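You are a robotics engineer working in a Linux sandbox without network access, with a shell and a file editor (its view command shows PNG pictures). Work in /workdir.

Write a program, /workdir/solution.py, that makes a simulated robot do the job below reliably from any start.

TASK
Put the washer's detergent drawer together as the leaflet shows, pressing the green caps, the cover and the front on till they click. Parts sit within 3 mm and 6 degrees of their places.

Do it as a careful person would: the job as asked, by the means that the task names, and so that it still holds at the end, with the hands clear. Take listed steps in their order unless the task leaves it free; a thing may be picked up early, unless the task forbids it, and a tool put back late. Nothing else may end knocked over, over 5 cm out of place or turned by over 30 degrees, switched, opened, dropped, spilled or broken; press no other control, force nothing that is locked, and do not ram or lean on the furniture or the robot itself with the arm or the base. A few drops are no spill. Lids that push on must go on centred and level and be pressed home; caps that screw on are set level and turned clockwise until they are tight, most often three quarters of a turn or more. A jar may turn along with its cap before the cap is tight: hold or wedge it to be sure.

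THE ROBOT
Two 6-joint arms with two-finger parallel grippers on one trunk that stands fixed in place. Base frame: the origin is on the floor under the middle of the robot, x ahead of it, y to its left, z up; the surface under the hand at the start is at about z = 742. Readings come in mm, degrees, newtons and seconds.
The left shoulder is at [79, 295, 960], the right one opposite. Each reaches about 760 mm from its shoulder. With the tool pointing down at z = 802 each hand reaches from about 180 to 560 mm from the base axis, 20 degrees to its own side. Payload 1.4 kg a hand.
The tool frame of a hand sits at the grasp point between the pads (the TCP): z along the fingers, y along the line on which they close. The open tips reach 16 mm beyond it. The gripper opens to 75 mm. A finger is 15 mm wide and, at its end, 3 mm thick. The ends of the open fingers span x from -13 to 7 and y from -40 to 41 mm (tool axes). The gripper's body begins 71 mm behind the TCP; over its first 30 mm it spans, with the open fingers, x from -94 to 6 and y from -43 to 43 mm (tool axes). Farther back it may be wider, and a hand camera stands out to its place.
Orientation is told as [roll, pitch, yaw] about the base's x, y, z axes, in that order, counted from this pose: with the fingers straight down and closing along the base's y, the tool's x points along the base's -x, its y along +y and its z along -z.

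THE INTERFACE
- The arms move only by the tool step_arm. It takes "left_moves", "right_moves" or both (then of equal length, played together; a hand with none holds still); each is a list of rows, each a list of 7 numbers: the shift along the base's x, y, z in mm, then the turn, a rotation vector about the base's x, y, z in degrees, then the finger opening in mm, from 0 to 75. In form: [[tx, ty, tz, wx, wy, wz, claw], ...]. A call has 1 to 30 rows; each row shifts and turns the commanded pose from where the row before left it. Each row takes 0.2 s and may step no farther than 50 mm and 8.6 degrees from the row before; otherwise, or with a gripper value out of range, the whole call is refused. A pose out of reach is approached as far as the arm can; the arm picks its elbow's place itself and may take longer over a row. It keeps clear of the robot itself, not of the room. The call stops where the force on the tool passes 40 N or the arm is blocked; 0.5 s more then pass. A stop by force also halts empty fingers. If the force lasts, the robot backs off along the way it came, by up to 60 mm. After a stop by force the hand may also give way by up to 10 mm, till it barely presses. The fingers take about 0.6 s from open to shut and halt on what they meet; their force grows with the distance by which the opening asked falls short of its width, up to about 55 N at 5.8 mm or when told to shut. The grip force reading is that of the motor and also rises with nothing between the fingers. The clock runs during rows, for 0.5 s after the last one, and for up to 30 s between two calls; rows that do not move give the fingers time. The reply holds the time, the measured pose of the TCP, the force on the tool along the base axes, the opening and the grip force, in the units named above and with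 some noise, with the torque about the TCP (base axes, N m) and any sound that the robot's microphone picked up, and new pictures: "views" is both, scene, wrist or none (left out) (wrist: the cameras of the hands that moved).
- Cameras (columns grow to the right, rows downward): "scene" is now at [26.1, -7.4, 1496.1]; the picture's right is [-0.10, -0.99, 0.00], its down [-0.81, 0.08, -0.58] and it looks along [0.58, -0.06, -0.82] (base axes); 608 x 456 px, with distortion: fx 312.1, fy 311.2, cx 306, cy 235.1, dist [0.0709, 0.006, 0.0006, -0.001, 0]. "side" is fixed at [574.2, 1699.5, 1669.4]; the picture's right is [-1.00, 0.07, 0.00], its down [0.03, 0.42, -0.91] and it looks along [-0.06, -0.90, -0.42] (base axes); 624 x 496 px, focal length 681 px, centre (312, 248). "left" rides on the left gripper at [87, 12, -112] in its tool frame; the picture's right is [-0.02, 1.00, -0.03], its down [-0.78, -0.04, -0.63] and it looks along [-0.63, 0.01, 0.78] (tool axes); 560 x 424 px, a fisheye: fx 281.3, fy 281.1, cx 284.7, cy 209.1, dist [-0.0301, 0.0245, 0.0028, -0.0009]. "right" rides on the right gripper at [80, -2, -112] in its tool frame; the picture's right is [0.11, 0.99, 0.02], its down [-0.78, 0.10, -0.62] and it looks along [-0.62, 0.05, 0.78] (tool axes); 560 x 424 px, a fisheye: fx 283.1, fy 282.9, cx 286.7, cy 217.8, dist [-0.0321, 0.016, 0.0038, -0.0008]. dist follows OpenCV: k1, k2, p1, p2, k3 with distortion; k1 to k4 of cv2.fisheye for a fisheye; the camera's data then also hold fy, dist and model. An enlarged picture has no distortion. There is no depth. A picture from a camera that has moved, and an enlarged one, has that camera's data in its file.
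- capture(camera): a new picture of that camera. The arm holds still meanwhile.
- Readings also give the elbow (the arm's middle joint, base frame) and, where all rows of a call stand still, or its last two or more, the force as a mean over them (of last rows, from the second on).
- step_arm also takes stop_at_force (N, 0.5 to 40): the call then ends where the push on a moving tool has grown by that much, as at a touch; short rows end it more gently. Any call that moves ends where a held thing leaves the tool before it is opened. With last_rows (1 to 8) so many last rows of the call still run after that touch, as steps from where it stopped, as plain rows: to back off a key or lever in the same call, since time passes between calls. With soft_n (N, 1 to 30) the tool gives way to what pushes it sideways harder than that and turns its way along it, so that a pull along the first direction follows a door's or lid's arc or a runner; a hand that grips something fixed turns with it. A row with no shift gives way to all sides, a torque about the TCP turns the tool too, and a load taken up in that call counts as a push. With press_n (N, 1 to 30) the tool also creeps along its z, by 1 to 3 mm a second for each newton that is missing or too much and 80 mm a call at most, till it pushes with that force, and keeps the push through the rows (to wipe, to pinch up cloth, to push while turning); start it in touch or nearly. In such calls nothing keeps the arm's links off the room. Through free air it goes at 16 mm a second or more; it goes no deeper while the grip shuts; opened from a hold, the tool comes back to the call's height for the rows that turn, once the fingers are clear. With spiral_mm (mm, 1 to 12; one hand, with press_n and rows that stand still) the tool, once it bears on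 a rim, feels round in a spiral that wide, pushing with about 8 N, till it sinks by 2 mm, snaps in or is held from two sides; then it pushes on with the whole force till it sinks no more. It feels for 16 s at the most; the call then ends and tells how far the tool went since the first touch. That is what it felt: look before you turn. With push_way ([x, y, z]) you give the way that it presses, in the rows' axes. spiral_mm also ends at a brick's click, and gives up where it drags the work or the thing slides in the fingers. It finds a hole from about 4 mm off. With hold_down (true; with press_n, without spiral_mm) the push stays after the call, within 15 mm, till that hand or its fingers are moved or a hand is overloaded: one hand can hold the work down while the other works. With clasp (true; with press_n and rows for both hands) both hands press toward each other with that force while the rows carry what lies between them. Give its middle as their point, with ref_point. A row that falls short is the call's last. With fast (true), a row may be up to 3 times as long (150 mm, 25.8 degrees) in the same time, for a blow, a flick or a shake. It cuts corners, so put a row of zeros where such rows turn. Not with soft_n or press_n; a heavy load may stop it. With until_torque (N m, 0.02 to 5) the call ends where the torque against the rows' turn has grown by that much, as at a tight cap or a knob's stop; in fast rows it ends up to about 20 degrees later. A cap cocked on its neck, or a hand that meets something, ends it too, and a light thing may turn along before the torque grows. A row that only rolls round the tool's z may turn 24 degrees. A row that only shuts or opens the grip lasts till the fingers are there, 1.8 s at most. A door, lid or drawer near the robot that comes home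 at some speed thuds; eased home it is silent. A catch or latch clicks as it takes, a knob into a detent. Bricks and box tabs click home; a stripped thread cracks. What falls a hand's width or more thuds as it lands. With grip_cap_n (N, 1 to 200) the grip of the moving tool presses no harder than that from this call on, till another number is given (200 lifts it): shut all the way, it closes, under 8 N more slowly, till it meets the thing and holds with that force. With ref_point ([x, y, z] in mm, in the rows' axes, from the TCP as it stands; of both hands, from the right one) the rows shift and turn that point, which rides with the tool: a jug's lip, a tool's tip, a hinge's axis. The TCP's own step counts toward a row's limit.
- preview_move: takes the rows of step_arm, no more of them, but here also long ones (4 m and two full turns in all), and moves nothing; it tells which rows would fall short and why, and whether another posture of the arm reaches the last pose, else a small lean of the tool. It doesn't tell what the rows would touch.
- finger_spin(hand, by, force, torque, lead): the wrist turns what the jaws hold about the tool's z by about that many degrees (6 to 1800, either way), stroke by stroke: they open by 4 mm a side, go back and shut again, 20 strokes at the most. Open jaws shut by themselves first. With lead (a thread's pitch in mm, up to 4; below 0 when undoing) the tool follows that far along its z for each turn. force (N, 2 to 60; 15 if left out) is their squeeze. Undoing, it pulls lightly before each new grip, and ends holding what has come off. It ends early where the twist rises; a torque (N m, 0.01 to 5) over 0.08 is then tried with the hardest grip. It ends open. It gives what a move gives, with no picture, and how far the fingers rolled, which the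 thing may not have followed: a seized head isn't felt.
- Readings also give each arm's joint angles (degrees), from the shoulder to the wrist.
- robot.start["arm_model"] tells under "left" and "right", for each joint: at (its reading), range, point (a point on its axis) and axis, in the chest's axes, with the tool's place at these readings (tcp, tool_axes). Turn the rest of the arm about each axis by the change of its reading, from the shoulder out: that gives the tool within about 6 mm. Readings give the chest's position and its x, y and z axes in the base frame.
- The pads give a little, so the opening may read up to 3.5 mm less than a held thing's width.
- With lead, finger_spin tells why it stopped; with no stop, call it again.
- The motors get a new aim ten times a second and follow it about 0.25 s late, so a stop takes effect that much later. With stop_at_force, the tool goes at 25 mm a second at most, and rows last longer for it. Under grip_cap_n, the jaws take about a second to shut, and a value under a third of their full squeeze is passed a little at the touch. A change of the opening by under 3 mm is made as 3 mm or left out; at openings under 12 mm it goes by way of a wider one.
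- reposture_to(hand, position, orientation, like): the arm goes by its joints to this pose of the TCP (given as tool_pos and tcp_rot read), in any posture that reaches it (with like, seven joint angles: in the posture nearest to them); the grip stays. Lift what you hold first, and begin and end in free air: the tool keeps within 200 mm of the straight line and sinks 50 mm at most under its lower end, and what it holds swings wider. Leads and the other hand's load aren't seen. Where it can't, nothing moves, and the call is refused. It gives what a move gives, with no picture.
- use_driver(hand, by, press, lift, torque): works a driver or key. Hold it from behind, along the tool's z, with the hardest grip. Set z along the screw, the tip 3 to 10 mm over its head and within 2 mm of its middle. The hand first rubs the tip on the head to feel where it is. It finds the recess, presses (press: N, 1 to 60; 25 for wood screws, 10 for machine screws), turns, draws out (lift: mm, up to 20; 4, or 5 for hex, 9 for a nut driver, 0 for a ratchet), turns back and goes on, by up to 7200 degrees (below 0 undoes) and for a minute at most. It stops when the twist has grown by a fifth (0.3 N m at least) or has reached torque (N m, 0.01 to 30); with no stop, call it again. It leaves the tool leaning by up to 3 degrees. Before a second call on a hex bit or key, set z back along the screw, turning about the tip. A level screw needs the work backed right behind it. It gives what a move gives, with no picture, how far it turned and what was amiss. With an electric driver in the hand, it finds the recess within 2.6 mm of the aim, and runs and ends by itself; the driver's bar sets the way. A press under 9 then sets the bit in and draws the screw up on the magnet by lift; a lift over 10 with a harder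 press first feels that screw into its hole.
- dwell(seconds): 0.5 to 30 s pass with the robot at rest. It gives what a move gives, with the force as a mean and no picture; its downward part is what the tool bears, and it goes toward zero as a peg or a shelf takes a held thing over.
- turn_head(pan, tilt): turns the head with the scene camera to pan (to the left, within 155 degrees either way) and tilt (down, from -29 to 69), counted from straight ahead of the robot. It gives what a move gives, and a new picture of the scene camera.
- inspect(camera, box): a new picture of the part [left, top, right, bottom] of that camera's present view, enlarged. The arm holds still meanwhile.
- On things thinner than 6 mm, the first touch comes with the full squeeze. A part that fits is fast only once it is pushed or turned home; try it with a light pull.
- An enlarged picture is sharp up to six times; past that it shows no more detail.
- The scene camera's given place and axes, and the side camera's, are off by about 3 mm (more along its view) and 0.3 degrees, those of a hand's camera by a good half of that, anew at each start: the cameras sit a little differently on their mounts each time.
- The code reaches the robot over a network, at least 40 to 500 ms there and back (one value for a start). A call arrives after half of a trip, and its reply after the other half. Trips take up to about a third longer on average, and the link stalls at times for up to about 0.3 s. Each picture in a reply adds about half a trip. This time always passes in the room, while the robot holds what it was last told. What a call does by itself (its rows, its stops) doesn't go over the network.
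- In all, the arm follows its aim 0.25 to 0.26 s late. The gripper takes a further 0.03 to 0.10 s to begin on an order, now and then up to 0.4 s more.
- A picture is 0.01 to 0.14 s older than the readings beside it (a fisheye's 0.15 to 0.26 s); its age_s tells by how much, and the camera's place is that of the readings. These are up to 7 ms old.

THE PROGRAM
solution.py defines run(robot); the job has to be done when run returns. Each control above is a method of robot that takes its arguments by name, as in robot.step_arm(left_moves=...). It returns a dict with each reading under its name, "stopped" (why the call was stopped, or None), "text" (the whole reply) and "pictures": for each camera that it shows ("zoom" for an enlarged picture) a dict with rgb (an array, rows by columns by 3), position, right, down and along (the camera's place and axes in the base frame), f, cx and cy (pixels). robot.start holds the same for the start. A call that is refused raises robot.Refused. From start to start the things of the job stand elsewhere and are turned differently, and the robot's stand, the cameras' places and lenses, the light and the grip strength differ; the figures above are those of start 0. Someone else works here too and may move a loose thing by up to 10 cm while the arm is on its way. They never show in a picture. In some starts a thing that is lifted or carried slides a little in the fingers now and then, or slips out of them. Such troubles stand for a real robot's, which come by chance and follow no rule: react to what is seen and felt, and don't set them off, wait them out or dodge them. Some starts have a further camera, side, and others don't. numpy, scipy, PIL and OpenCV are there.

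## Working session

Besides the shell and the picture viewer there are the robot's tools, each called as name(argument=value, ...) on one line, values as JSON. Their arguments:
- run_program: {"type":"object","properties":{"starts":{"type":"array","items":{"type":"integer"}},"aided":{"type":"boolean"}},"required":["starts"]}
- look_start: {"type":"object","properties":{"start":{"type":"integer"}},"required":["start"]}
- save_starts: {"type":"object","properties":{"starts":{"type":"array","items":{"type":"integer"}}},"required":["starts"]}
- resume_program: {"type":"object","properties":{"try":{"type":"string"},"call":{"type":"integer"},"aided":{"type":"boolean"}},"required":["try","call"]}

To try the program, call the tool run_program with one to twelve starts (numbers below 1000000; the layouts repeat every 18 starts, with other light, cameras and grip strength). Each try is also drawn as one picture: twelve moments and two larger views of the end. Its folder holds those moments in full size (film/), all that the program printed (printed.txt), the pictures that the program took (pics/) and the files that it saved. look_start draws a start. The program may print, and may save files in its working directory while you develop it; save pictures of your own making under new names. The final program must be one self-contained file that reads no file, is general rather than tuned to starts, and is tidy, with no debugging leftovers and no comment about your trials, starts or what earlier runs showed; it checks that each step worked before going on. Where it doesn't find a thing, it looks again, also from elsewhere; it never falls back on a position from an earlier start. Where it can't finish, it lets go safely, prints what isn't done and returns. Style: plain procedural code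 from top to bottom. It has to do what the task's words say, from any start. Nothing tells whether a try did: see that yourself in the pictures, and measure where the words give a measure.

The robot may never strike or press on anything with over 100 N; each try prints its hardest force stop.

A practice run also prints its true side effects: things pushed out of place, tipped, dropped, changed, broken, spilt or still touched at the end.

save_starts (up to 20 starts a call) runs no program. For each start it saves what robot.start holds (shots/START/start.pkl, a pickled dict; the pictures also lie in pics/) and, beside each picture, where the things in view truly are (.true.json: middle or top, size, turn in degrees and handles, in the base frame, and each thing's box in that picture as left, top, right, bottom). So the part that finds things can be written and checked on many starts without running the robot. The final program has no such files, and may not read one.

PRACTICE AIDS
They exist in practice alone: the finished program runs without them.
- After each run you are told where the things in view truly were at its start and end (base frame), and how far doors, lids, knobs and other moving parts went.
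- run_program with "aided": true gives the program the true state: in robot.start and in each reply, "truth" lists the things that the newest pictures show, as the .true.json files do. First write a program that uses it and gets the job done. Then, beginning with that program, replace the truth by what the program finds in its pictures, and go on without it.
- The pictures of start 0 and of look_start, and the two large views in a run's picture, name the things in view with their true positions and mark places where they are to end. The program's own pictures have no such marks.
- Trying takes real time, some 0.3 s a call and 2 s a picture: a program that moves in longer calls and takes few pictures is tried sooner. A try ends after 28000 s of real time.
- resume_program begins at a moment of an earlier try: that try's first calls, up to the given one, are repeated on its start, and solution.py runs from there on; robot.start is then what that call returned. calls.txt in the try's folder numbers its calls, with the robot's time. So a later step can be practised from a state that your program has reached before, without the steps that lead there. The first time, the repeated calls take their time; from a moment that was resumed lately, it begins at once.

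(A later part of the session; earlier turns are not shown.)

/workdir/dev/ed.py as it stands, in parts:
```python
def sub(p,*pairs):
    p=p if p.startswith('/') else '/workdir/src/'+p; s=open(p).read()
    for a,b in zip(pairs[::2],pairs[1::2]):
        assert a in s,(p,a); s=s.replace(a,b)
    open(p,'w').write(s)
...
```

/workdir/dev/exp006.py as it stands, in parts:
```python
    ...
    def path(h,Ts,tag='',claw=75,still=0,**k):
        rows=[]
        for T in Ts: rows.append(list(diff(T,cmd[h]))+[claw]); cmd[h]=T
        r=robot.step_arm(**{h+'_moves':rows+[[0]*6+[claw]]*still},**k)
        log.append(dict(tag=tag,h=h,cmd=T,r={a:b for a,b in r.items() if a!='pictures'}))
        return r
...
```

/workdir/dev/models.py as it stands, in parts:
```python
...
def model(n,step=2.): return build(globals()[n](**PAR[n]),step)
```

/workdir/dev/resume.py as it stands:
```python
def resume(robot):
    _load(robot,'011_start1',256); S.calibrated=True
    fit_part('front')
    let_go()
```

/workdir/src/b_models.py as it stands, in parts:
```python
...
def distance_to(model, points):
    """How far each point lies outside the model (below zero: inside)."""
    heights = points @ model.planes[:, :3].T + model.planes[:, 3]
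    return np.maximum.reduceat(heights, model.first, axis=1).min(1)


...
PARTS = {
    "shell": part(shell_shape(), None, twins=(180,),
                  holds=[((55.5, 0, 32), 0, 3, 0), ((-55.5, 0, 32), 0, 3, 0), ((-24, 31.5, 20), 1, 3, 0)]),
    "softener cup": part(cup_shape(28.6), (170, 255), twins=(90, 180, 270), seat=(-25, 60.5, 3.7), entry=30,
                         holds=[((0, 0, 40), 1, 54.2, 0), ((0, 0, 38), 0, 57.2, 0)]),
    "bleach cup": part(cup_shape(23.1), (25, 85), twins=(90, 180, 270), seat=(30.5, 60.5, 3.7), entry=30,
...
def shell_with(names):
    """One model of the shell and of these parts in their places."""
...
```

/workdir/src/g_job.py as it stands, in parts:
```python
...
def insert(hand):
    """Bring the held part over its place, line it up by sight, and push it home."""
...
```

```bash
cd /workdir && cat src/g_job.py; cat dev/tail.py; cat mk.sh
```

```text
# ---------------------------------------------------------------- the steps

def look(hands, names, doubts=None, growth=0.001, margin=10):
    """Measure these parts or fingers with the cameras of these hands; all of them must show."""
    for least in (SEEN, FOUND):
        pictures = {}
        for hand in hands:
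            points = [apply(where(name), box((-38, 7), (-46, 46), (-22, 16))) if name in HANDS else corners_of(name)
                      for name in names]
            pictures[hand] = zoom(hand, np.vstack(points), margin)
        missing = [name for name, share in register(pictures, names, doubts, growth).items() if share < least]
        if not missing:
            return
        doubts = {**(doubts or {}), **{name: wide_doubt(name) for name in (*hands, *missing)}}
        margin += 25
    raise Setback(f"the {missing[0]} is not where it was expected")


def watch(hand, name, T, tool):
    """Bring the other hand to watch this one at work, if it can. Gives the hands that see the work."""
    post = plan_watch(OTHER[hand], name, T, tool)
    if post is None:
        return [hand]
    S.arms[OTHER[hand]].claw = 75
    travel(OTHER[hand], post, give_way=False)
    return [OTHER[hand], hand]


def calibrate():
    """Find how the cameras sit on the hands, the parts' size and the table's height."""
    for hand in HANDS:
        look([hand], [hand], {hand + " camera": spread(3.5, 0.2)})
    locate("shell", 8, 1.5)
    hand = HANDS[int(where("shell")[1, 3] < 0)]
    outward = unit(middle_of("shell")[:2] - S.arms[hand].base[:2])
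    over = turned(np.degrees(np.arctan2(outward[1], outward[0])), middle_of("shell") + (*(-70 * outward), 90))
    over = over @ pose(axes=rot([0, -18, 0]) @ DOWN)
    travel(hand, over)
    look([hand], ["shell"], margin=40)
    hands = watch(hand, "shell", raised(where("shell"), 45), over)
    look(hands[:1], ["shell"], margin=50)
    guess = S.scale
    look(hands, ["shell", hand], {hand: spread(6, 1) for hand in HANDS}, 2)
    # The fingers have shown the true size, and so how far the shell is from the scene camera.
    farther = pose((S.scale / guess - 1) * (where("shell") - where("scene camera"))[:3, 3])
    for name in ("shell", *HANDS):
        S.frames[name] = "world", farther @ where(name)
    for arm in S.arms.values():
        arm.sightings = []
    S.table = where("shell")[2, 3]
    look(hands, ["shell"])
    seen = where("shell")
    locate("shell")
    if size(diff(where("shell"), seen)) > 7:
        raise Setback("the shell has been moved")
    S.calibrated = True


def survey():
    """Find all the loose parts."""
    park_both()
    pictures = survey_pictures()
    for name in STEPS:
        if name not in S.frames:
            locate(name, pictures=pictures)


def unjam(hand, plate, held):
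    """A far plate is gripped aslant and binds in its holder. Set it upright again, and for that
    draw it nearer; its tray comes along, by 28 mm in all."""
    inward = -plate[:3, 1] * [1, 1, 0] * np.sign(plate[:3, 1] @ (plate[:3, 3] - S.arms[hand].base))
    draw, S.tray_room = pose(inward * S.tray_room), 0
    shift(hand, draw @ raised(plate, 1) @ held, 3)
    for name in known_parts():
        if name in ("gate", "front") and size(diff(where(name), plate)[:3]) < 100:
            S.frames[name] = "world", draw @ where(name)


def pick(name, plan):
    """Grip a part and lift it a little."""
    hand, arm = plan.hand, S.arms[plan.hand]
    arm.claw = 75
    travel(hand, aloft(hand, where(name) @ plan.pick.tool, 90))
    look([hand], [name], margin=35)
    arm.claw = max(plan.pick.opening, 40)
    ease(hand, where(name) @ plan.pick.tool, [34])
    look([hand], [name])
    arm.claw = plan.pick.opening
    goal = where(name) @ plan.pick.tool
    ease(hand, goal, (29, 22, 10, 4))
    arm.claw = min(arm.claw, plan.grip.width + 8)
    for _ in range(5):
        if diff(where(hand), goal)[2] > 1:
            ease(hand, goal, [-0.5])
    set_claw(hand, 0, grip_cap_n=45 if plan.grip.width > 12 else 200)
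    held = pose((0, 0, 10)) @ inv(plan.grip.pads)
    if abs(plan.pick.slant) > 6:
        unjam(hand, where(name) @ turned(plan.pick.turn), held)
    if not -4.5 < arm.opening - plan.grip.width < 3 or arm.opening < 0.5:
        set_claw(hand, plan.pick.opening, grip_cap_n=200)
        raise Setback(f"the fingers missed the {name}")
    arm.holds, arm.grasp, arm.put = name, arm.opening, plan.put
    S.frames[name] = hand, held
    shift(hand, raised(where(hand), 25 + abs(plan.pick.slant)), 5)
    look([hand], [name])


def release(hand, opening):
    arm = S.arms[hand]
    name, arm.holds = arm.holds, None
    attach(name, "world")
    set_claw(hand, opening, grip_cap_n=200)
    arm.lag = arm.lag * [1, 1, 0, 1, 1, 1]
    shift(hand, raised(where(hand), 35), 6)


def lower(hand, goal, force):
    """Go down toward the goal until the load pushes with this force, then ease off. Gives the height still missing."""
    if not shift(hand, raised(goal, -5 - 2 * force), 4, may_stop=True, stop_at_force=force)["stopped"]:
        shift(hand, raised(goal, where(hand)[2, 3] - goal[2, 3] - 2), 15)
    return where(hand)[2, 3] - goal[2, 3]


def set_down(name, plan, height=90):
    """Stand the held part on the table."""
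    hand = plan.hand
    goal = plan.end @ turned(plan.put.turn) @ inv(S.frames[name][1])
    travel(hand, raised(goal, 20), height)
    ease(hand, goal, (12, 5, 0, -3))
    release(hand, S.arms[hand].opening + 16)


def move_shell():
    plan = plan_bench()
    pick("shell", plan)
    set_down("shell", plan, 30)
    locate("shell", 4)


def thread(hand, mouth):
    """Ease the held part into the mouth of its seat. If it lands on the rim, circle till it sinks in."""
    arm = S.arms[hand]
    for height in (8, 5, 2.5, 1.5, 1):
        ease(hand, mouth, [height])
        if height < 3 and size(diff(where(hand), mouth)[:2]) < 0.9:
            break
    inside = for_motors(hand, raised(mouth, -6.5))
    for k, radius in enumerate((0, 1.5, 2, 2.5, 3.5, 4.5)):
        drift = 0
        for start in (110 * k, 110 * k + 180):
            arc = [nudge(inside, arm.lag + np.r_[rot([0, 0, a]) @ (radius, 0, 0), 0, 0, radius / 4 * np.sin(np.radians(2 * a))])
                   for a in range(start, start + 181, 30)]
            drive(hand, [raised(arc[0], 8 * (0 < radius < 3)), *arc], 2)
            if diff(where(hand), mouth)[2] < -3.5:
                return True
            drift = drift + diff(arm.read, inside) * [0.4, 0.4, 0, 0.3, 0.3, 0.3]
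        arm.lag = arm.lag - drift
    return False


def off_seat(name):
    """How far a part's middle is shifted from its place, and how far the part is turned."""
    turn = min((diff(where(name) @ turned(turn), seat_of(name))[3:] for turn in PARTS[name].turns), key=size)
    return np.r_[middle_of(name) - middle_of(name, seat_of(name)), turn]


def insert(hand):
    """Bring the held part over its place, line it up by sight, and push it home."""
    arm = S.arms[hand]
    name, spec = arm.holds, PARTS[arm.holds]
    names = list(dict.fromkeys(["shell", spec.on, name]))

    def seat():
        return seat_of(name) @ turned(arm.put.turn)

    def goal():
        return seat() @ inv(S.frames[name][1])

    entry = spec.entry * S.scale
    travel(hand, aloft(hand, goal(), 80))
    hands = watch(hand, name, raised(seat(), entry), goal())
    look(hands, names, margin=20)
    for _ in range(3):
        ease(hand, goal(), [height for height in (66, 56) if entry + 16 < height < off_seat(name)[2]] + [entry + 13])
        look(hands, names)
        if thread(hand, raised(goal(), entry)):
            shift(hand, raised(goal(), entry - 8), 3)
            look(hands, names)
            if size(off_seat(name)[:2]) < 2.5:
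                break
        shift(hand, raised(where(hand), 20), 5)
        arm.lag = np.zeros(6)
    else:
        raise Setback(f"the {name} does not go in")
    clicks = S.clicks
    for force in (14, 22, 30, 37):
        left = lower(hand, goal(), force)
        if S.clicks > clicks if spec.clicks else left < 3.5:
            break
    else:
        look(hands, names)
        if off_seat(name)[2] > 1.2:
            raise Setback(f"the {name} does not go home")
    release(hand, arm.put.opening)
    if S.clicks > clicks:
        S.frames[name] = spec.on, pose(np.multiply(spec.seat, S.scale))
    look(hands, names, {"shell": spread((2.5, 2.5, 0.5), (0.3, 0.3, 1)), name: spread((1, 1, 3), 1)})
    if S.clicks == clicks and (size(off_seat(name)[:3]) > 4 or size(off_seat(name)[3:5]) > 6):
        raise Setback(f"the {name} is not in its place")
    attach(name, spec.on)


def fit_part(name):
    if S.frames[name][0] == "world" and (PARTS[name].clicks or size(off_seat(name)[:3]) > 3):
        plan = plan_carry(name, where(name), seat_of(name))
        if not plan:
            locate(name)
            plan = plan_restage(name)
            pick(name, plan)
            set_down(name, plan)
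            raise Setback(f"the {name} had to be set down for a new grip")
        pick(name, plan)
    if S.frames[name][0] in HANDS:
        insert(S.frames[name][0])
    # Once the cover holds the cups, the shell and all that is in it are seen as one body.
    fitted = STEPS[:STEPS.index(name) + 1]
    if "cover" in fitted:
        PARTS["shell"].model = shell_with(fitted)
        S.frames = {other: frame for other, frame in S.frames.items() if other not in fitted}
    else:
        attach(name, PARTS[name].on)


def let_go():
    """Set down what the hands hold, on a bare part of the table, and take them out of the way."""
    park_both()
    for hand, arm in S.arms.items():
        if arm.holds:
            set_down(arm.holds, plan_lay_aside(hand))
            park(hand)


def persist(step, *names):
    """Try a step on these parts until it works. After a setback, forget what the hands learnt
    during it, and find the parts and the shell anew."""
    learnt = {hand: (arm.sightings, arm.weights) for hand, arm in S.arms.items()}
    for attempt in range(8):
        try:
            if attempt:
                for hand, arm in S.arms.items():
                    arm.sightings, arm.weights = learnt[hand] if attempt < 5 else ([], None)
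                if attempt % 3 == 0 or not names:
                    let_go()
                for name in ("shell", *names) if S.calibrated else ():
                    if S.frames[name][0] == "world":
                        locate(name)
            return step(*names)
        except (Setback, S.robot.Refused) as setback:
            trouble = setback
    raise Setback(trouble)


def begin(robot):
    start = robot.start
    PARTS["shell"].model = shell_with([])
    vars(S).update(robot=robot, rng=np.random.default_rng(0), frames={}, shares={}, scale=0.975, table=742.0, clicks=0,
                   calibrated=False, tray_room=28, arms={hand: new_arm(start, hand) for hand in HANDS}, lenses=dict(start["pictures"]))
    for hand in HANDS:
        S.frames[hand + " camera"] = hand, inv(S.arms[hand].read) @ camera_pose(S.lenses[hand])
    reply = robot.turn_head(pan=0, tilt=55)
    S.lenses["scene"] = reply["pictures"]["scene"]
    S.frames["scene camera"] = "world", camera_pose(S.lenses["scene"])
    take_readings(reply)


def run(robot):
    begin(robot)
    to_do = list(STEPS)
    try:
        for step in (calibrate, survey, move_shell):
            persist(step)
        while to_do:
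            persist(fit_part, to_do[0])
            del to_do[0]
    except Setback as setback:
        print(f"Stopped because {setback}. Not fitted: {', '.join(to_do)}.")
    try:
        let_go()
    except (Setback, robot.Refused) as setback:
        print(f"The hands may not be clear: {setback}.")


# ================= DEV TAIL =================
import os as _os, time as _time, pickle as _pickle, json as _json, traceback as _tb, functools as _ft
np.set_printoptions(precision=1, suppress=True, linewidth=220, floatmode='fixed')
_D = SimpleNamespace(n=0, log=None, rec=[], depth=0, t=0, k=0, truth={}, dir='.', t0=_time.time())
_TN = {'detergent drawer shell': 'shell', 'liquid gate': 'gate', 'powder sieve': 'sieve', 'cup cover': 'cover', 'drawer front': 'front'}
def _log(*a):
    print(f"[{_D.n:3d} {_D.t:5.0f}s]" + ' ' * _D.depth, *a, file=_D.log, flush=True)
def _p6(T): return np.r_[T[:3, 3], Rotation.from_matrix(T[:3, :3]).as_euler('xyz', degrees=True)]
class _Proxy:
    def __init__(s, r): s.r = r; s.start = r.start; s.Refused = r.Refused; s.f = open(_D.dir + '/replies.pkl', 'wb'); s.dump('start', {}, r.start)
    def dump(s, name, k, rep):
        r = dict(rep); r['pictures'] = {c: {**{a: b for a, b in p.items() if a != 'features'}, 'rgb': cv2.imencode('.png', np.asarray(p['rgb']))[1]} for c, p in rep.get('pictures', {}).items()}
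        _pickle.dump((name, k, r), s.f); s.f.flush()
    def __getattr__(s, name):
        def call(**k):
            rep = getattr(s.r, name)(**k); _D.n += 1; _D.t = rep.get('t', _D.t); s.dump(name, k, rep)
            if rep.get('truth'): _D.truth = rep['truth']
            if name == 'step_arm':
                h = 'left' if 'left_moves' in k else 'right'
                extra = [l for l in rep['text'].splitlines() if not l.startswith(('stops so far', 't:', 'left_', 'right_', 'chest', 'head', 'left joints', 'right joints'))]
                opt = {a: b for a, b in k.items() if 'moves' not in a}
                rows = np.array(k[h + '_moves'])
                _log('  .', h[0], len(rows), rows[:, :3].sum(0), 'at', np.array(rep[h + '_tool_pos']), 'F', np.array(rep[h + '_wrist_force']), 'o', rep[h + '_opening'], rep[h + '_finger_force'], opt or '', ('!! ' + ' | '.join(extra)) if extra else '')
            return rep
        return call
def _draw(pic, bodies):
    im = np.asarray(pic['rgb']).copy(); im = cv2.resize(im, None, fx=1.5, fy=1.5, interpolation=cv2.INTER_CUBIC)
    for (b, o), col in zip(bodies, [(255, 0, 255), (255, 255, 0), (0, 255, 255), (255, 0, 0), (0, 255, 0)] * 3):
        e, p, _ = visible_edges(pic, b, o)
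        if len(p):
            for u, v in pixels(pic, p) * 1.5 - 0.5: cv2.circle(im, (int(u * 16), int(v * 16)), 14, col, -1, cv2.LINE_AA, 4)
    return im
def _save(tag, ims):
    _D.k += 1; h = max(i.shape[0] for i in ims)
    f = f'{_D.dir}/o{_D.n:03d}_{tag.replace(" ", "")}.jpg'
    cv2.imwrite(f, np.hstack([np.pad(i, ((0, h - i.shape[0]), (0, 0), (0, 0))) for i in ims])[..., ::-1], [1, 88]); return _os.path.basename(f)
def _wrap(name, after=None, before=None):
    if name not in globals(): return
    f = globals()[name]
    @_ft.wraps(f)
    def g(*a, **k):
        t = _time.process_time()
        if before: before(*a, **k)
        if not after: _log('>', name, *[S.arms[x].holds if name == 'insert' else x for x in a if isinstance(x, (str, int, float))])
        _D.depth += 1
        try: r = f(*a, **k)
        except Setback as e:
            if not getattr(e, 'told', 0): _log('SETBACK', name, e); e.told = 1
            raise
        finally: _D.depth -= 1
        if after: after(r, f'({_time.process_time() - t:.1f}s)', *a, **k)
        return r
    globals()[name] = g
def _before_reg(pictures, names, *a, **k): _pickle.dump((_D.n, list(pictures), (names, *a), {k: v for k, v in vars(S).items() if k not in ('robot', 'lenses')}), open(_D.dir + '/regs.pkl', 'ab')); _D.was = {n: where(n) for n in S.frames}; _D.rel = {n: S.frames[n][1] for n in S.frames}
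def _after_reg(r, dt, pictures, names, *a, **k):
    f = _save(names[-1], [_draw(p, [(body_in(c, n), blockers(c, n)) for n in names]) for c, p in pictures.items()])
    _log('REG', list(pictures), {n: round(float(v), 2) for n, v in r.items()}, f'scale {S.scale:.4f}', f, dt)
    for n in dict.fromkeys([*pictures, *names]):
        if n in HANDS: _log('     ', n, 'moved', diff(where(n), _D.was[n]), 'err', diff(where(n), S.arms[n].read), *(['mount', diff(S.frames[n + ' camera'][1], _D.rel[n + ' camera'])] if n in names else []))
        elif n in PARTS:
            s = ['     ', n, _p6(where(n)), 'moved', diff(S.frames[n][1], _D.rel[n])]
            if n != 'shell' and PARTS[n].on in S.frames and size(diff(where(n), seat_of(n))[:2]) < 30: s += ['VS SEAT', _p6(inv(seat_of(n)) @ where(n))]
            _log(*s)
def _after_fis(r, dt, picture, name, *a, **k): _D.fits.append((r, picture))
def _before_conf(*a, **k): _D.pre = [round(float(f[0][0]), 2) for f in _D.fits]; _D.fits = []
def _after_conf(r, dt, cam, name, *a, **k):
    (found, T, sc), pic = max(_D.fits, key=lambda f: f[0][0])
    f = _save(name, [_draw(pic, [((PARTS[name].model, inv(pic['eye']) @ T, sc), ())])])
    _log('CONFIRM', name, cam, sorted(_D.pre)[::-1][:5], [round(float(f[0][0]), 2) for f in _D.fits], _p6(T), f'{sc:.3f}', f, dt); _D.fits = []
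_D.fits = []
def _show(plan):
    return plan and f"{plan.hand} cost {plan.cost:.0f} lean {plan.grip.lean} w {plan.grip.width:.0f} pick {plan.pick.cost:.0f}/{plan.pick.opening} put {plan.put.cost:.0f}/{plan.put.opening} end {_p6(plan.end)}"
def _checkpoint(*a, **k):
    st = {k: v for k, v in vars(S).items() if k != 'robot'}
    _pickle.dump(st, open(f'{_D.dir}/state{_D.n}.pkl', 'wb'))
_wrap('register', _after_reg, _before_reg); _wrap('fit_in_scene', _after_fis); _wrap('confirm', _after_conf, _before_conf)
for _n in ('plan_bench', 'plan_restage'): _wrap(_n, lambda r, dt, *a, _n=_n, **k: _log(_n, _show(r), dt))
_wrap('plan_watch', lambda r, dt, h, *a, **k: _log('plan_watch', None if r is None else (r[:3, 3], joint_angles(h, r)), dt))
_wrap('lower', lambda r, dt, *a, **k: _log('lower ->', r))
_wrap('search', lambda r, dt, n, *a, **k: _log('search', n, len(r), dt))
_wrap('pick', None, lambda n, plan, *a, **k: _log('PLAN', _show(plan)))
for _n in ('calibrate', 'locate', 'set_down', 'insert', 'release', 'press', 'let_go', 'unjam', 'check_seat', 'push_home'): _wrap(_n)
for _n in ('survey', 'move_shell', 'fit_part'): _wrap(_n, None, _checkpoint)
def _after_shift(r, dt, hand, *a, **k):
    if getattr(_D, 'mouth', None) is not None: _D.trace.append(diff(where(hand), _D.mouth)[[0, 1, 2, 5]])
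def _before_thread(hand, mouth, *a): _D.mouth = mouth; _D.trace = []
def _after_thread(r, dt, *a): _D.mouth = None; _log('THREAD', r, len(_D.trace), *[t for t in _D.trace[2:]])
_wrap('drive', _after_shift); _wrap('thread', _after_thread, _before_thread)
_run = run
def run(robot):
    _D.log = open(_D.dir + '/log.txt', 'w')
    robot = _Proxy(robot)
    try:
        if robot.start.get('t', 1) > 0.5:
            cfg = {}; exec(open('/workdir/dev/resume.py').read(), globals())
            resume(robot)
        else: _run(robot)
    except BaseException as e:
        _log(_tb.format_exc()); print(_tb.format_exc()[-700:])
    _log(f'END cpu {_time.process_time():.0f}s wall {_time.time() - _D.t0:.0f}s'); print(f'calls {_D.n} cpu {_time.process_time():.0f}s wall {_time.time() - _D.t0:.0f}s')
def _load(robot, folder, n):
    vars(S).update(_pickle.load(open(f'/workdir/runs/{folder}/state{n}.pkl', 'rb')), robot=robot); _D.n = n
#!/bin/bash
cd /workdir
if [ "$1" = final ]; then cat src/[a-z]_*.py > solution.py; else cat src/[a-z]_*.py dev/tail.py > solution.py; fi
python3 -c "import solution" && wc -l solution.py
```

```bash
cd /workdir && cat dev/ed.py && python3 - <<'E'
import sys; sys.path.insert(0,'dev')
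from ed import *
sub('src/g_job.py', '''        PARTS["shell"].model = shell_with(fitted)
''', '''        PARTS["shell"].model = shell_with([other for other in fitted if "cup" not in other])
''')
sub('src/b_models.py', '''    heights = points @ model.planes[:, :3].T + model.planes[:, 3]
    return np.maximum.reduceat(heights, model.first, axis=1).min(1)
''', '''    heights = (some @ model.planes[:, :3].T + model.planes[:, 3] for some in np.array_split(points, len(points) // 1000 + 1))
    return np.concatenate([np.maximum.reduceat(each, model.first, axis=1).min(1) for each in heights])
''')
E
./mk.sh && /usr/bin/time -v python3 -c "
import solution as s, time
t=time.time(); m=s.shell_with([n for n in s.STEPS if 'cup' not in n]); print(len(m.planes), len(m.edges), time.time()-t)" 2>&1 | egrep "Maximum res|^[0-9]"
```

```text
def sub(p,*pairs):
    p=p if p.startswith('/') else '/workdir/src/'+p; s=open(p).read()
    for a,b in zip(pairs[::2],pairs[1::2]):
        assert a in s,(p,a); s=s.replace(a,b)
    open(p,'w').write(s)
def func(p,name,new):
    """replace a top-level function"""
    import re
    p='/workdir/src/'+p; s=open(p).read()
    i=s.index('def '+name+'('); m=re.search(r'\n\n\n(?=\S|$)',s[i:]); j=i+m.end() if m else len(s)
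    open(p,'w').write(s[:i]+(new.strip('\n')+('\n\n\n' if m else '\n') if new else '')+s[j:])
1591 solution.pyTraceback (most recent call last):
  File "<stdin>", line 3, in <module>
  File "/workdir/dev/ed.py", line 2, in sub
    p=p if p.startswith('/') else '/workdir/src/'+p; s=open(p).read()
                                                       ~~~~^^^
FileNotFoundError: [Errno 2] No such file or directory: '/workdir/src/src/g_job.py'
```

```bash
cd /workdir && python3 - <<'E'
import sys; sys.path.insert(0,'dev')
from ed import *
sub('g_job.py', '''        PARTS["shell"].model = shell_with(fitted)
''', '''        PARTS["shell"].model = shell_with([other for other in fitted if "cup" not in other])
''')
sub('b_models.py', '''    heights = points @ model.planes[:, :3].T + model.planes[:, 3]
    return np.maximum.reduceat(heights, model.first, axis=1).min(1)
''', '''    heights = (some @ model.planes[:, :3].T + model.planes[:, 3] for some in np.array_split(points, len(points) // 1000 + 1))
    return np.concatenate([np.maximum.reduceat(each, model.first, axis=1).min(1) for each in heights])
''')
E
./mk.sh && python3 -c "
import solution as s, time, resource
t=time.time(); m=s.shell_with([n for n in s.STEPS if 'cup' not in n]); print(len(m.planes), len(m.edges), time.time()-t, resource.getrusage(0).ru_maxrss/1e3)"; df -h /workdir | tail -1
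```

```text
1591 solution.py
896 7366 0.4754374027252197 115.368
/dev/vda        252G  5.0G   77G   7% /
```

run_program(starts=[49,50,51,54,55,56,58,60,61,62,64,71])

```text
start 49: the program ran to its end; ended at 768 s after 352 calls; force stops 0; side effects: none; picture: runs/020_start49/film.png
truly, at the start (base frame, mm): detergent drawer shell middle [529.0, 139.0, 773.0], turned 56.0 degrees; softener cup middle [509.0, 319.0, 775.0], turned -84.0 degrees; bleach cup middle [448.0, 398.0, 775.0], turned -116.0 degrees; liquid gate middle [560.0, -125.0, 783.0], turned 99.0 degrees; powder sieve middle [434.0, 277.0, 782.0], turned -97.0 degrees; siphon cap middle [371.0, 364.0, 780.0], turned -130.0 degrees; siphon cap middle [384.0, 340.0, 780.0], turned 127.0 degrees; cup cover middle [494.0, -117.0, 766.0], turned -74.0 degrees; drawer front middle [588.0, -127.0, 785.0], turned 98.0 degrees; grey cup tray middle [448.0, 347.0, 757.0], turned -67.0 degrees; grey panel tray middle [542.0, -128.0, 756.0], turned -81.0 degrees
truly, at the end (base frame, mm): detergent drawer shell middle [335.0, 16.0, 773.0], turned -135.0 degrees; softener cup middle [394.0, -9.0, 775.0], turned -135.0 degrees; bleach cup middle [355.0, -48.0, 775.0], turned -135.0 degrees; liquid gate middle [314.0, 37.0, 783.0], turned -135.0 degrees; powder sieve middle [294.0, 58.0, 782.0], turned -127.0 degrees; siphon cap middle [362.0, -55.0, 787.0], turned 91.0 degrees; siphon cap middle [401.0, -16.0, 787.0], turned 4.0 degrees; cup cover middle [377.0, -26.0, 803.0], turned -135.0 degrees; drawer front middle [268.0, 84.0, 782.0], turned -135.0 degrees; grey cup tray middle [448.0, 347.0, 757.0], turned -67.0 degrees; green t-shirt middle [481.0, 678.0, 784.0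], its own corners (two of the hem, then the upper outer ends) [[401.0, 675.0, 752.0], [475.0, 700.0, 750.0], [509.0, 582.0, 749.0], [415.0, 744.0, 751.0]], the middle of its top edge [579.0, 635.0, 750.0], 17% lying open
calls 352 cpu 150s wall 1253s

start 50: the program ran to its end; ended at 711 s after 364 calls; force stops 0; side effects: none; picture: runs/020_start50/film.png
truly, at the start (base frame, mm): detergent drawer shell middle [528.0, 170.0, 760.0], turned -97.0 degrees; softener cup middle [488.0, 321.0, 762.0], turned -172.0 degrees; bleach cup middle [512.0, 400.0, 762.0], turned 91.0 degrees; liquid gate middle [490.0, -195.0, 770.0], turned 85.0 degrees; powder sieve middle [420.0, 315.0, 769.0], turned 148.0 degrees; siphon cap middle [401.0, 413.0, 767.0], turned 165.0 degrees; siphon cap middle [412.0, 379.0, 767.0], turned -34.0 degrees; cup cover middle [423.0, -181.0, 753.0], turned 91.0 degrees; drawer front middle [554.0, -178.0, 772.0], turned -90.0 degrees; grey cup tray middle [467.0, 353.0, 744.0], turned -87.0 degrees; grey panel tray middle [487.0, -177.0, 743.0], turned -90.0 degrees; green t-shirt middle [513.0, 657.0, 771.0], its own corners (two of the hem, then the upper outer ends) [[433.0, 661.0, 739.0], [509.0, 679.0, 737.0], [532.0, 558.0, 736.0], [453.0, 729.0, 738.0]], the middle of its top edge [607.0, 605.0, 737.0], 17% lying open
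truly, at the end (base frame, mm): detergent drawer shell middle [330.0, 39.0, 760.0], turned 45.0 degrees; softener cup middle [270.0, 64.0, 762.0], turned 45.0 degrees; bleach cup middle [308.0, 103.0, 762.0], turned 45.0 degrees; liquid gate middle [351.0, 18.0, 770.0], turned 45.0 degrees; powder sieve middle [372.0, -4.0, 769.0], turned 102.0 degrees; siphon cap middle [301.0, 110.0, 774.0], turned 121.0 degrees; siphon cap middle [263.0, 71.0, 774.0], turned -93.0 degrees; cup cover middle [287.0, 82.0, 791.0], turned 45.0 degrees; drawer front middle [398.0, -29.0, 769.0], turned 45.0 degrees; grey cup tray middle [467.0, 353.0, 744.0], turned -87.0 degrees; green t-shirt middle [513.0, 657.0, 771.0], its own corners (two of the hem, then the upper outer ends) [[433.0, 661.0, 739.0], [509.0, 679.0, 737.0], [532.0, 558.0, 736.0], [453.0, 729.0, 738.0]], the middle of its top edge [607.0, 605.0, 737.0], 17% lying open; carousel arm middle [344.0, 662.0, 573.0], turned -95.0 degrees
calls 364 cpu 171s wall 1209s

start 51: the program ran to its end; ended at 739 s after 354 calls; force stops 0; side effects: none; picture: runs/020_start51/film.png
truly, at the start (base frame, mm): detergent drawer shell middle [535.0, -12.0, 766.0], turned 13.0 degrees; softener cup middle [511.0, 212.0, 768.0], turned 149.0 degrees; bleach cup middle [535.0, 287.0, 768.0], turned 138.0 degrees; liquid gate middle [517.0, -279.0, 776.0], turned 107.0 degrees; powder sieve middle [432.0, 197.0, 775.0], turned 85.0 degrees; siphon cap middle [449.0, 287.0, 772.0], turned 38.0 degrees; siphon cap middle [442.0, 238.0, 772.0], turned -100.0 degrees; cup cover middle [447.0, -282.0, 759.0], turned 78.0 degrees; drawer front middle [564.0, -281.0, 777.0], turned -92.0 degrees; green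 t-shirt middle [571.0, 543.0, 777.0], its own corners (two of the hem, then the upper outer ends) [[491.0, 554.0, 745.0], [568.0, 566.0, 743.0], [580.0, 443.0, 743.0], [518.0, 620.0, 745.0]], the middle of its top edge [659.0, 483.0, 744.0], 17% lying open; grey panel tray middle [500.0, -279.0, 750.0], turned -92.0 degrees; grey cup tray middle [487.0, 241.0, 751.0], turned -94.0 degrees
truly, at the end (base frame, mm): detergent drawer shell middle [326.0, 8.0, 766.0], turned 46.0 degrees; softener cup middle [268.0, 32.0, 768.0], turned 46.0 degrees; bleach cup middle [305.0, 70.0, 768.0], turned 46.0 degrees; liquid gate middle [346.0, -12.0, 776.0], turned -134.0 degrees; powder sieve middle [367.0, -32.0, 775.0], turned 101.0 degrees; siphon cap middle [298.0, 76.0, 779.0], turned -2.0 degrees; siphon cap middle [261.0, 39.0, 779.0], turned -132.0 degrees; cup cover middle [284.0, 49.0, 796.0], turned 46.0 degrees; drawer front middle [392.0, -57.0, 775.0], turned 46.0 degrees; green t-shirt middle [571.0, 543.0, 777.0], its own corners (two of the hem, then the upper outer ends) [[491.0, 554.0, 745.0], [568.0, 566.0, 743.0], [580.0, 443.0, 743.0], [518.0, 620.0, 745.0]], the middle of its top edge [659.0, 483.0, 744.0], 17% lying open
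calls 354 cpu 175s wall 1285s

start 54: the program ran to its end; ended at 768 s after 375 calls; force stops 0; side effects: none; picture: runs/020_start54/film.png
truly, at the start (base frame, mm): detergent drawer shell middle [538.0, -44.0, 766.0], turned 30.0 degrees; softener cup middle [568.0, 172.0, 768.0], turned -103.0 degrees; bleach cup middle [562.0, 258.0, 768.0], turned 11.0 degrees; liquid gate middle [553.0, -319.0, 776.0], turned 126.0 degrees; powder sieve middle [496.0, 151.0, 775.0], turned 165.0 degrees; siphon cap middle [489.0, 261.0, 773.0], turned -180.0 degrees; siphon cap middle [474.0, 238.0, 773.0], turned 101.0 degrees; cup cover middle [503.0, -352.0, 759.0], turned 126.0 degrees; drawer front middle [597.0, -297.0, 778.0], turned -54.0 degrees; grey cup tray middle [542.0, 215.0, 751.0], turned -87.0 degrees; grey panel tray middle [558.0, -322.0, 750.0], turned -53.0 degrees; green t-shirt middle [577.0, 506.0, 777.0], its own corners (two of the hem, then the upper outer ends) [[497.0, 507.0, 745.0], [572.0, 529.0, 743.0], [599.0, 408.0, 743.0], [514.0, 576.0, 745.0]], the middle of its top edge [672.0, 458.0, 744.0], 17% lying open
truly, at the end (base frame, mm): detergent drawer shell middle [341.0, 4.0, 766.0], turned 45.0 degrees; softener cup middle [281.0, 28.0, 768.0], turned 45.0 degrees; bleach cup middle [320.0, 67.0, 768.0], turned 45.0 degrees; liquid gate middle [362.0, -17.0, 776.0], turned -135.0 degrees; powder sieve middle [383.0, -38.0, 775.0], turned 90.0 degrees; siphon cap middle [313.0, 74.0, 780.0], turned 135.0 degrees; siphon cap middle [274.0, 35.0, 780.0], turned 6.0 degrees; cup cover middle [298.0, 46.0, 797.0], turned 46.0 degrees; drawer front middle [408.0, -63.0, 775.0], turned 45.0 degrees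; green t-shirt middle [577.0, 506.0, 777.0], its own corners (two of the hem, then the upper outer ends) [[497.0, 507.0, 745.0], [572.0, 529.0, 743.0], [599.0, 408.0, 743.0], [514.0, 576.0, 745.0]], the middle of its top edge [672.0, 458.0, 744.0], 17% lying open
calls 375 cpu 140s wall 1195s

start 55: the program ran to its end; ended at 806 s after 363 calls; force stops 0; side effects: none; picture: runs/020_start55/film.png
truly, at the start (base frame, mm): detergent drawer shell middle [543.0, -11.0, 766.0], turned 74.0 degrees; softener cup middle [536.0, 239.0, 768.0], turned 80.0 degrees; bleach cup middle [536.0, 327.0, 768.0], turned 63.0 degrees; liquid gate middle [604.0, -218.0, 776.0], turned 87.0 degrees; powder sieve middle [453.0, 220.0, 775.0], turned 11.0 degrees; siphon cap middle [450.0, 331.0, 773.0], turned -39.0 degrees; siphon cap middle [486.0, 290.0, 773.0], turned -72.0 degrees; cup cover middle [547.0, -208.0, 759.0], turned 96.0 degrees; drawer front middle [653.0, -220.0, 778.0], turned -93.0 degrees; green t-shirt middle [573.0, 569.0, 777.0], its own corners (two of the hem, then the upper outer ends) [[493.0, 569.0, 745.0], [567.0, 591.0, 743.0], [596.0, 472.0, 742.0], [509.0, 638.0, 744.0]], the middle of its top edge [669.0, 522.0, 743.0], 17% lying open; grey panel tray middle [586.0, -217.0, 749.0], turned -93.0 degrees; grey cup tray middle [514.0, 278.0, 750.0], turned -95.0 degrees
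truly, at the end (base frame, mm): detergent drawer shell middle [333.0, 4.0, 766.0], turned 47.0 degrees; softener cup middle [272.0, 28.0, 768.0], turned 47.0 degrees; bleach cup middle [311.0, 68.0, 768.0], turned 47.0 degrees; liquid gate middle [355.0, -16.0, 776.0], turned -133.0 degrees; powder sieve middle [377.0, -36.0, 775.0], turned 86.0 degrees; siphon cap middle [304.0, 75.0, 780.0], turned -70.0 degrees; siphon cap middle [265.0, 35.0, 780.0], turned -147.0 degrees; cup cover middle [289.0, 46.0, 797.0], turned 47.0 degrees; drawer front middle [404.0, -62.0, 775.0], turned 47.0 degrees
calls 363 cpu 162s wall 1338s

start 56: the program ran to its end; ended at 705 s after 367 calls; force stops 0; side effects: none; picture: runs/020_start56/film.png
truly, at the start (base frame, mm): detergent drawer shell middle [548.0, 109.0, 773.0], turned 92.0 degrees; softener cup middle [511.0, 271.0, 775.0], turned 155.0 degrees; bleach cup middle [487.0, 357.0, 775.0], turned -140.0 degrees; liquid gate middle [467.0, -189.0, 783.0], turned 91.0 degrees; powder sieve middle [439.0, 246.0, 782.0], turned -169.0 degrees; siphon cap middle [405.0, 376.0, 780.0], turned 52.0 degrees; siphon cap middle [430.0, 338.0, 780.0], turned 59.0 degrees; cup cover middle [394.0, -208.0, 766.0], turned 97.0 degrees; drawer front middle [496.0, -188.0, 785.0], turned -84.0 degrees; grey cup tray middle [474.0, 307.0, 758.0], turned -86.0 degrees; grey panel tray middle [450.0, -189.0, 757.0], turned -89.0 degrees
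truly, at the end (base frame, mm): detergent drawer shell middle [339.0, 51.0, 773.0], turned 45.0 degrees; softener cup middle [281.0, 75.0, 775.0], turned 45.0 degrees; bleach cup middle [319.0, 113.0, 775.0], turned 45.0 degrees; liquid gate middle [360.0, 30.0, 783.0], turned 45.0 degrees; powder sieve middle [380.0, 10.0, 782.0], turned 146.0 degrees; siphon cap middle [312.0, 120.0, 787.0], turned 8.0 degrees; siphon cap middle [274.0, 82.0, 787.0], turned 0.0 degrees; cup cover middle [298.0, 92.0, 803.0], turned 45.0 degrees; drawer front middle [406.0, -16.0, 782.0], turned 45.0 degrees; grey cup tray middle [474.0, 307.0, 758.0], turned -86.0 degrees; green t-shirt middle [544.0, 634.0, 784.0], its own corners (two of the hem, then the upper outer ends) [[464.0, 640.0, 752.0], [540.0, 656.0, 751.0], [559.0, 535.0, 750.0], [486.0, 707.0, 752.0]], the middle of its top edge [636.0, 579.0, 751.0], 17% lying open
calls 367 cpu 165s wall 1209s

start 58: the program ran to its end; ended at 1124 s after 436 calls; force stops 0; side effects: none; picture: runs/020_start58/film.png
truly, at the start (base frame, mm): detergent drawer shell middle [506.0, 29.0, 758.0], turned 96.0 degrees; softener cup middle [539.0, 174.0, 760.0], turned 96.0 degrees; bleach cup middle [559.0, 257.0, 760.0], turned 24.0 degrees; liquid gate middle [602.0, -225.0, 767.0], turned -106.0 degrees; powder sieve middle [469.0, 180.0, 766.0], turned 34.0 degrees; siphon cap middle [468.0, 295.0, 764.0], turned -68.0 degrees; siphon cap middle [481.0, 245.0, 764.0], turned -133.0 degrees; cup cover middle [530.0, -243.0, 750.0], turned 96.0 degrees; drawer front middle [649.0, -217.0, 769.0], turned -80.0 degrees; grey cup tray middle [517.0, 218.0, 742.0], turned -92.0 degrees; grey panel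 tray middle [584.0, -228.0, 741.0], turned -80.0 degrees; green t-shirt middle [518.0, 544.0, 768.0], its own corners (two of the hem, then the upper outer ends) [[438.0, 541.0, 736.0], [511.0, 566.0, 735.0], [545.0, 448.0, 734.0], [452.0, 610.0, 736.0]], the middle of its top edge [616.0, 501.0, 735.0], 17% lying open
truly, at the end (base frame, mm): detergent drawer shell middle [349.0, -7.0, 758.0], turned -136.0 degrees; softener cup middle [408.0, -32.0, 760.0], turned -136.0 degrees; bleach cup middle [369.0, -71.0, 760.0], turned -136.0 degrees; liquid gate middle [328.0, 14.0, 767.0], turned -136.0 degrees; powder sieve middle [307.0, 36.0, 766.0], turned 19.0 degrees; siphon cap middle [415.0, -39.0, 771.0], turned 175.0 degrees; siphon cap middle [376.0, -78.0, 771.0], turned 106.0 degrees; cup cover middle [390.0, -49.0, 788.0], turned -135.0 degrees; drawer front middle [282.0, 61.0, 766.0], turned -136.0 degrees; green t-shirt middle [518.0, 544.0, 768.0], its own corners (two of the hem, then the upper outer ends) [[438.0, 541.0, 736.0], [511.0, 566.0, 735.0], [545.0, 448.0, 734.0], [452.0, 610.0, 736.0]], the middle of its top edge [616.0, 501.0, 735.0], 17% lying open
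calls 436 cpu 218s wall 1746s

start 60: the program ran to its end; ended at 844 s after 382 calls; force stops 0; side effects: none; picture: runs/020_start60/film.png
truly, at the start (base frame, mm): detergent drawer shell middle [531.0, 60.0, 760.0], turned -173.0 degrees; softener cup middle [578.0, 233.0, 762.0], turned 108.0 degrees; bleach cup middle [539.0, 298.0, 762.0], turned -10.0 degrees; liquid gate middle [487.0, -186.0, 770.0], turned 89.0 degrees; powder sieve middle [482.0, 208.0, 769.0], turned -85.0 degrees; siphon cap middle [457.0, 308.0, 767.0], turned -163.0 degrees; siphon cap middle [477.0, 254.0, 767.0], turned 179.0 degrees; cup cover middle [435.0, -208.0, 753.0], turned 97.0 degrees; drawer front middle [548.0, -188.0, 772.0], turned -91.0 degrees; grey cup tray middle [526.0, 270.0, 745.0], turned -81.0 degrees; grey panel tray middle [483.0, -187.0, 744.0], turned -91.0 degrees
truly, at the end (base frame, mm): detergent drawer shell middle [333.0, 30.0, 760.0], turned -134.0 degrees; softener cup middle [392.0, 6.0, 762.0], turned -134.0 degrees; bleach cup middle [354.0, -33.0, 762.0], turned -134.0 degrees; liquid gate middle [313.0, 50.0, 770.0], turned 45.0 degrees; powder sieve middle [292.0, 70.0, 769.0], turned -115.0 degrees; siphon cap middle [361.0, -39.0, 774.0], turned -178.0 degrees; siphon cap middle [399.0, -1.0, 774.0], turned 149.0 degrees; cup cover middle [375.0, -11.0, 790.0], turned -134.0 degrees; drawer front middle [266.0, 95.0, 769.0], turned -134.0 degrees
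calls 382 cpu 202s wall 1428s

start 61: the program ran to its end; ended at 771 s after 355 calls; force stops 0; side effects: none; picture: runs/020_start61/film.png
truly, at the start (base frame, mm): detergent drawer shell middle [535.0, 67.0, 763.0], turned -7.0 degrees; softener cup middle [547.0, 233.0, 765.0], turned 0.0 degrees; bleach cup middle [572.0, 313.0, 765.0], turned -18.0 degrees; liquid gate middle [552.0, -184.0, 773.0], turned 102.0 degrees; powder sieve middle [463.0, 262.0, 772.0], turned 58.0 degrees; siphon cap middle [493.0, 356.0, 770.0], turned -1.0 degrees; siphon cap middle [464.0, 322.0, 770.0], turned 26.0 degrees; cup cover middle [499.0, -194.0, 756.0], turned 100.0 degrees; drawer front middle [611.0, -182.0, 775.0], turned -76.0 degrees; grey cup tray middle [518.0, 275.0, 747.0], turned -103.0 degrees; grey panel tray middle [547.0, -198.0, 746.0], turned -76.0 degrees
truly, at the end (base frame, mm): detergent drawer shell middle [325.0, 18.0, 763.0], turned -135.0 degrees; softener cup middle [386.0, -7.0, 765.0], turned -135.0 degrees; bleach cup middle [347.0, -46.0, 765.0], turned -135.0 degrees; liquid gate middle [304.0, 39.0, 773.0], turned 45.0 degrees; powder sieve middle [283.0, 60.0, 772.0], turned 10.0 degrees; siphon cap middle [354.0, -53.0, 777.0], turned -119.0 degrees; siphon cap middle [393.0, -14.0, 777.0], turned 72.0 degrees; cup cover middle [368.0, -25.0, 794.0], turned -135.0 degrees; drawer front middle [257.0, 85.0, 772.0], turned -135.0 degrees; carousel arm middle [373.0, 594.0, 576.0], turned -90.0 degrees; green t-shirt middle [551.0, 604.0, 774.0], its own corners (two of the hem, then the upper outer ends) [[471.0, 605.0, 742.0], [546.0, 626.0, 740.0], [573.0, 506.0, 740.0], [489.0, 673.0, 741.0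]], the middle of its top edge [646.0, 555.0, 740.0], 17% lying open; carousel arm middle [406.0, 594.0, 576.0], turned -90.0 degrees
calls 355 cpu 147s wall 1257s

start 62: the program ran to its end; ended at 883 s after 415 calls; force stops 0; side effects: none; picture: runs/020_start62/film.png
truly, at the start (base frame, mm): detergent drawer shell middle [517.0, 34.0, 772.0], turned 179.0 degrees; softener cup middle [571.0, 203.0, 774.0], turned -101.0 degrees; bleach cup middle [588.0, 285.0, 774.0], turned -91.0 degrees; liquid gate middle [605.0, -202.0, 782.0], turned -69.0 degrees; powder sieve middle [490.0, 202.0, 781.0], turned -1.0 degrees; siphon cap middle [503.0, 332.0, 779.0], turned -151.0 degrees; siphon cap middle [517.0, 267.0, 779.0], turned -116.0 degrees; cup cover middle [544.0, -207.0, 765.0], turned -81.0 degrees; drawer front middle [659.0, -218.0, 784.0], turned -96.0 degrees; green t-shirt middle [537.0, 585.0, 783.0], its own corners (two of the hem, then the upper outer ends) [[457.0, 580.0, 751.0], [530.0, 606.0, 749.0], [566.0, 489.0, 749.0], [469.0, 649.0, 750.0]], the middle of its top edge [635.0, 543.0, 749.0], 17% lying open; grey panel tray middle [593.0, -212.0, 756.0], turned -96.0 degrees
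truly, at the end (base frame, mm): detergent drawer shell middle [345.0, 5.0, 772.0], turned 45.0 degrees; softener cup middle [285.0, 30.0, 774.0], turned 45.0 degrees; bleach cup middle [323.0, 69.0, 774.0], turned 46.0 degrees; liquid gate middle [366.0, -15.0, 782.0], turned -134.0 degrees; powder sieve middle [387.0, -36.0, 781.0], turned -90.0 degrees; siphon cap middle [316.0, 76.0, 786.0], turned 164.0 degrees; siphon cap middle [278.0, 37.0, 786.0], turned 168.0 degrees; cup cover middle [302.0, 47.0, 803.0], turned 46.0 degrees; drawer front middle [413.0, -62.0, 781.0], turned 46.0 degrees; green t-shirt middle [537.0, 585.0, 783.0], its own corners (two of the hem, then the upper outer ends) [[457.0, 580.0, 751.0], [530.0, 606.0, 749.0], [566.0, 489.0, 749.0], [469.0, 649.0, 750.0]], the middle of its top edge [635.0, 543.0, 749.0], 17% lying open
calls 415 cpu 156s wall 1315s

start 64: the program ran to its end; ended at 755 s after 381 calls; force stops 0; side effects: none; picture: runs/020_start64/film.png
truly, at the start (base frame, mm): detergent drawer shell middle [562.0, 140.0, 773.0], turned -96.0 degrees; softener cup middle [561.0, 347.0, 775.0], turned 37.0 degrees; bleach cup middle [518.0, 413.0, 775.0], turned 75.0 degrees; liquid gate middle [558.0, -79.0, 783.0], turned 105.0 degrees; powder sieve middle [485.0, 299.0, 782.0], turned -21.0 degrees; siphon cap middle [426.0, 407.0, 780.0], turned -86.0 degrees; siphon cap middle [482.0, 356.0, 780.0], turned 105.0 degrees; cup cover middle [500.0, -116.0, 765.0], turned 97.0 degrees; drawer front middle [605.0, -67.0, 785.0], turned -75.0 degrees; grey cup tray middle [512.0, 367.0, 757.0], turned -73.0 degrees; green t-shirt middle [535.0, 670.0, 783.0], its own corners (two of the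 hem, then the upper outer ends) [[455.0, 671.0, 751.0], [530.0, 692.0, 749.0], [556.0, 572.0, 749.0], [473.0, 740.0, 751.0]], the middle of its top edge [630.0, 621.0, 749.0], 17% lying open; carousel arm middle [343.0, 642.0, 586.0], turned -88.0 degrees; grey panel tray middle [540.0, -84.0, 756.0], turned -75.0 degrees; carousel arm middle [378.0, 643.0, 586.0], turned -88.0 degrees
truly, at the end (base frame, mm): detergent drawer shell middle [311.0, 60.0, 773.0], turned 45.0 degrees; softener cup middle [251.0, 84.0, 775.0], turned 45.0 degrees; bleach cup middle [290.0, 124.0, 775.0], turned 45.0 degrees; liquid gate middle [332.0, 38.0, 783.0], turned -134.0 degrees; powder sieve middle [354.0, 17.0, 782.0], turned -63.0 degrees; siphon cap middle [283.0, 131.0, 787.0], turned -148.0 degrees; siphon cap middle [244.0, 91.0, 787.0], turned 45.0 degrees; cup cover middle [268.0, 102.0, 804.0], turned 46.0 degrees; drawer front middle [380.0, -8.0, 782.0], turned 45.0 degrees; carousel arm middle [343.0, 642.0, 586.0], turned -88.0 degrees; grey cup tray middle [512.0, 367.0, 757.0], turned -73.0 degrees; carousel arm middle [378.0, 643.0, 586.0], turned -88.0 degrees; green t-shirt middle [535.0, 670.0, 783.0], its own corners (two of the hem, then the upper outer ends) [[455.0, 671.0, 751.0], [530.0, 692.0, 749.0], [556.0, 572.0, 749.0], [473.0, 740.0, 751.0]], the middle of its top edge [630.0, 621.0, 749.0], 17% lying open; carousel arm middle [412.0, 645.0, 586.0], turned -88.0 degrees
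calls 381 cpu 168s wall 1271s

start 71: the program ran to its end; ended at 820 s after 389 calls; force stops 0; side effects: none; picture: runs/020_start71/film.png
truly, at the start (base frame, mm): detergent drawer shell middle [518.0, -124.0, 769.0], turned 176.0 degrees; softener cup middle [606.0, 71.0, 771.0], turned -114.0 degrees; bleach cup middle [620.0, 146.0, 771.0], turned 4.0 degrees; liquid gate middle [534.0, -339.0, 779.0], turned 77.0 degrees; powder sieve middle [542.0, 101.0, 778.0], turned -10.0 degrees; siphon cap middle [537.0, 182.0, 776.0], turned -122.0 degrees; siphon cap middle [556.0, 154.0, 776.0], turned -117.0 degrees; cup cover middle [472.0, -309.0, 762.0], turned 91.0 degrees; drawer front middle [582.0, -349.0, 781.0], turned 77.0 degrees; grey cup tray middle [584.0, 118.0, 753.0], turned -106.0 degrees; grey panel tray middle [516.0, -335.0, 752.0], turned -103.0 degrees
truly, at the end (base frame, mm): detergent drawer shell middle [373.0, -14.0, 769.0], turned -134.0 degrees; softener cup middle [432.0, -38.0, 771.0], turned -134.0 degrees; bleach cup middle [395.0, -77.0, 771.0], turned -134.0 degrees; liquid gate middle [351.0, 6.0, 779.0], turned 46.0 degrees; powder sieve middle [331.0, 27.0, 778.0], turned 81.0 degrees; siphon cap middle [439.0, -45.0, 783.0], turned 16.0 degrees; siphon cap middle [402.0, -83.0, 783.0], turned -149.0 degrees; cup cover middle [415.0, -55.0, 799.0], turned -134.0 degrees; drawer front middle [305.0, 52.0, 778.0], turned -134.0 degrees
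calls 389 cpu 186s wall 1343s
```

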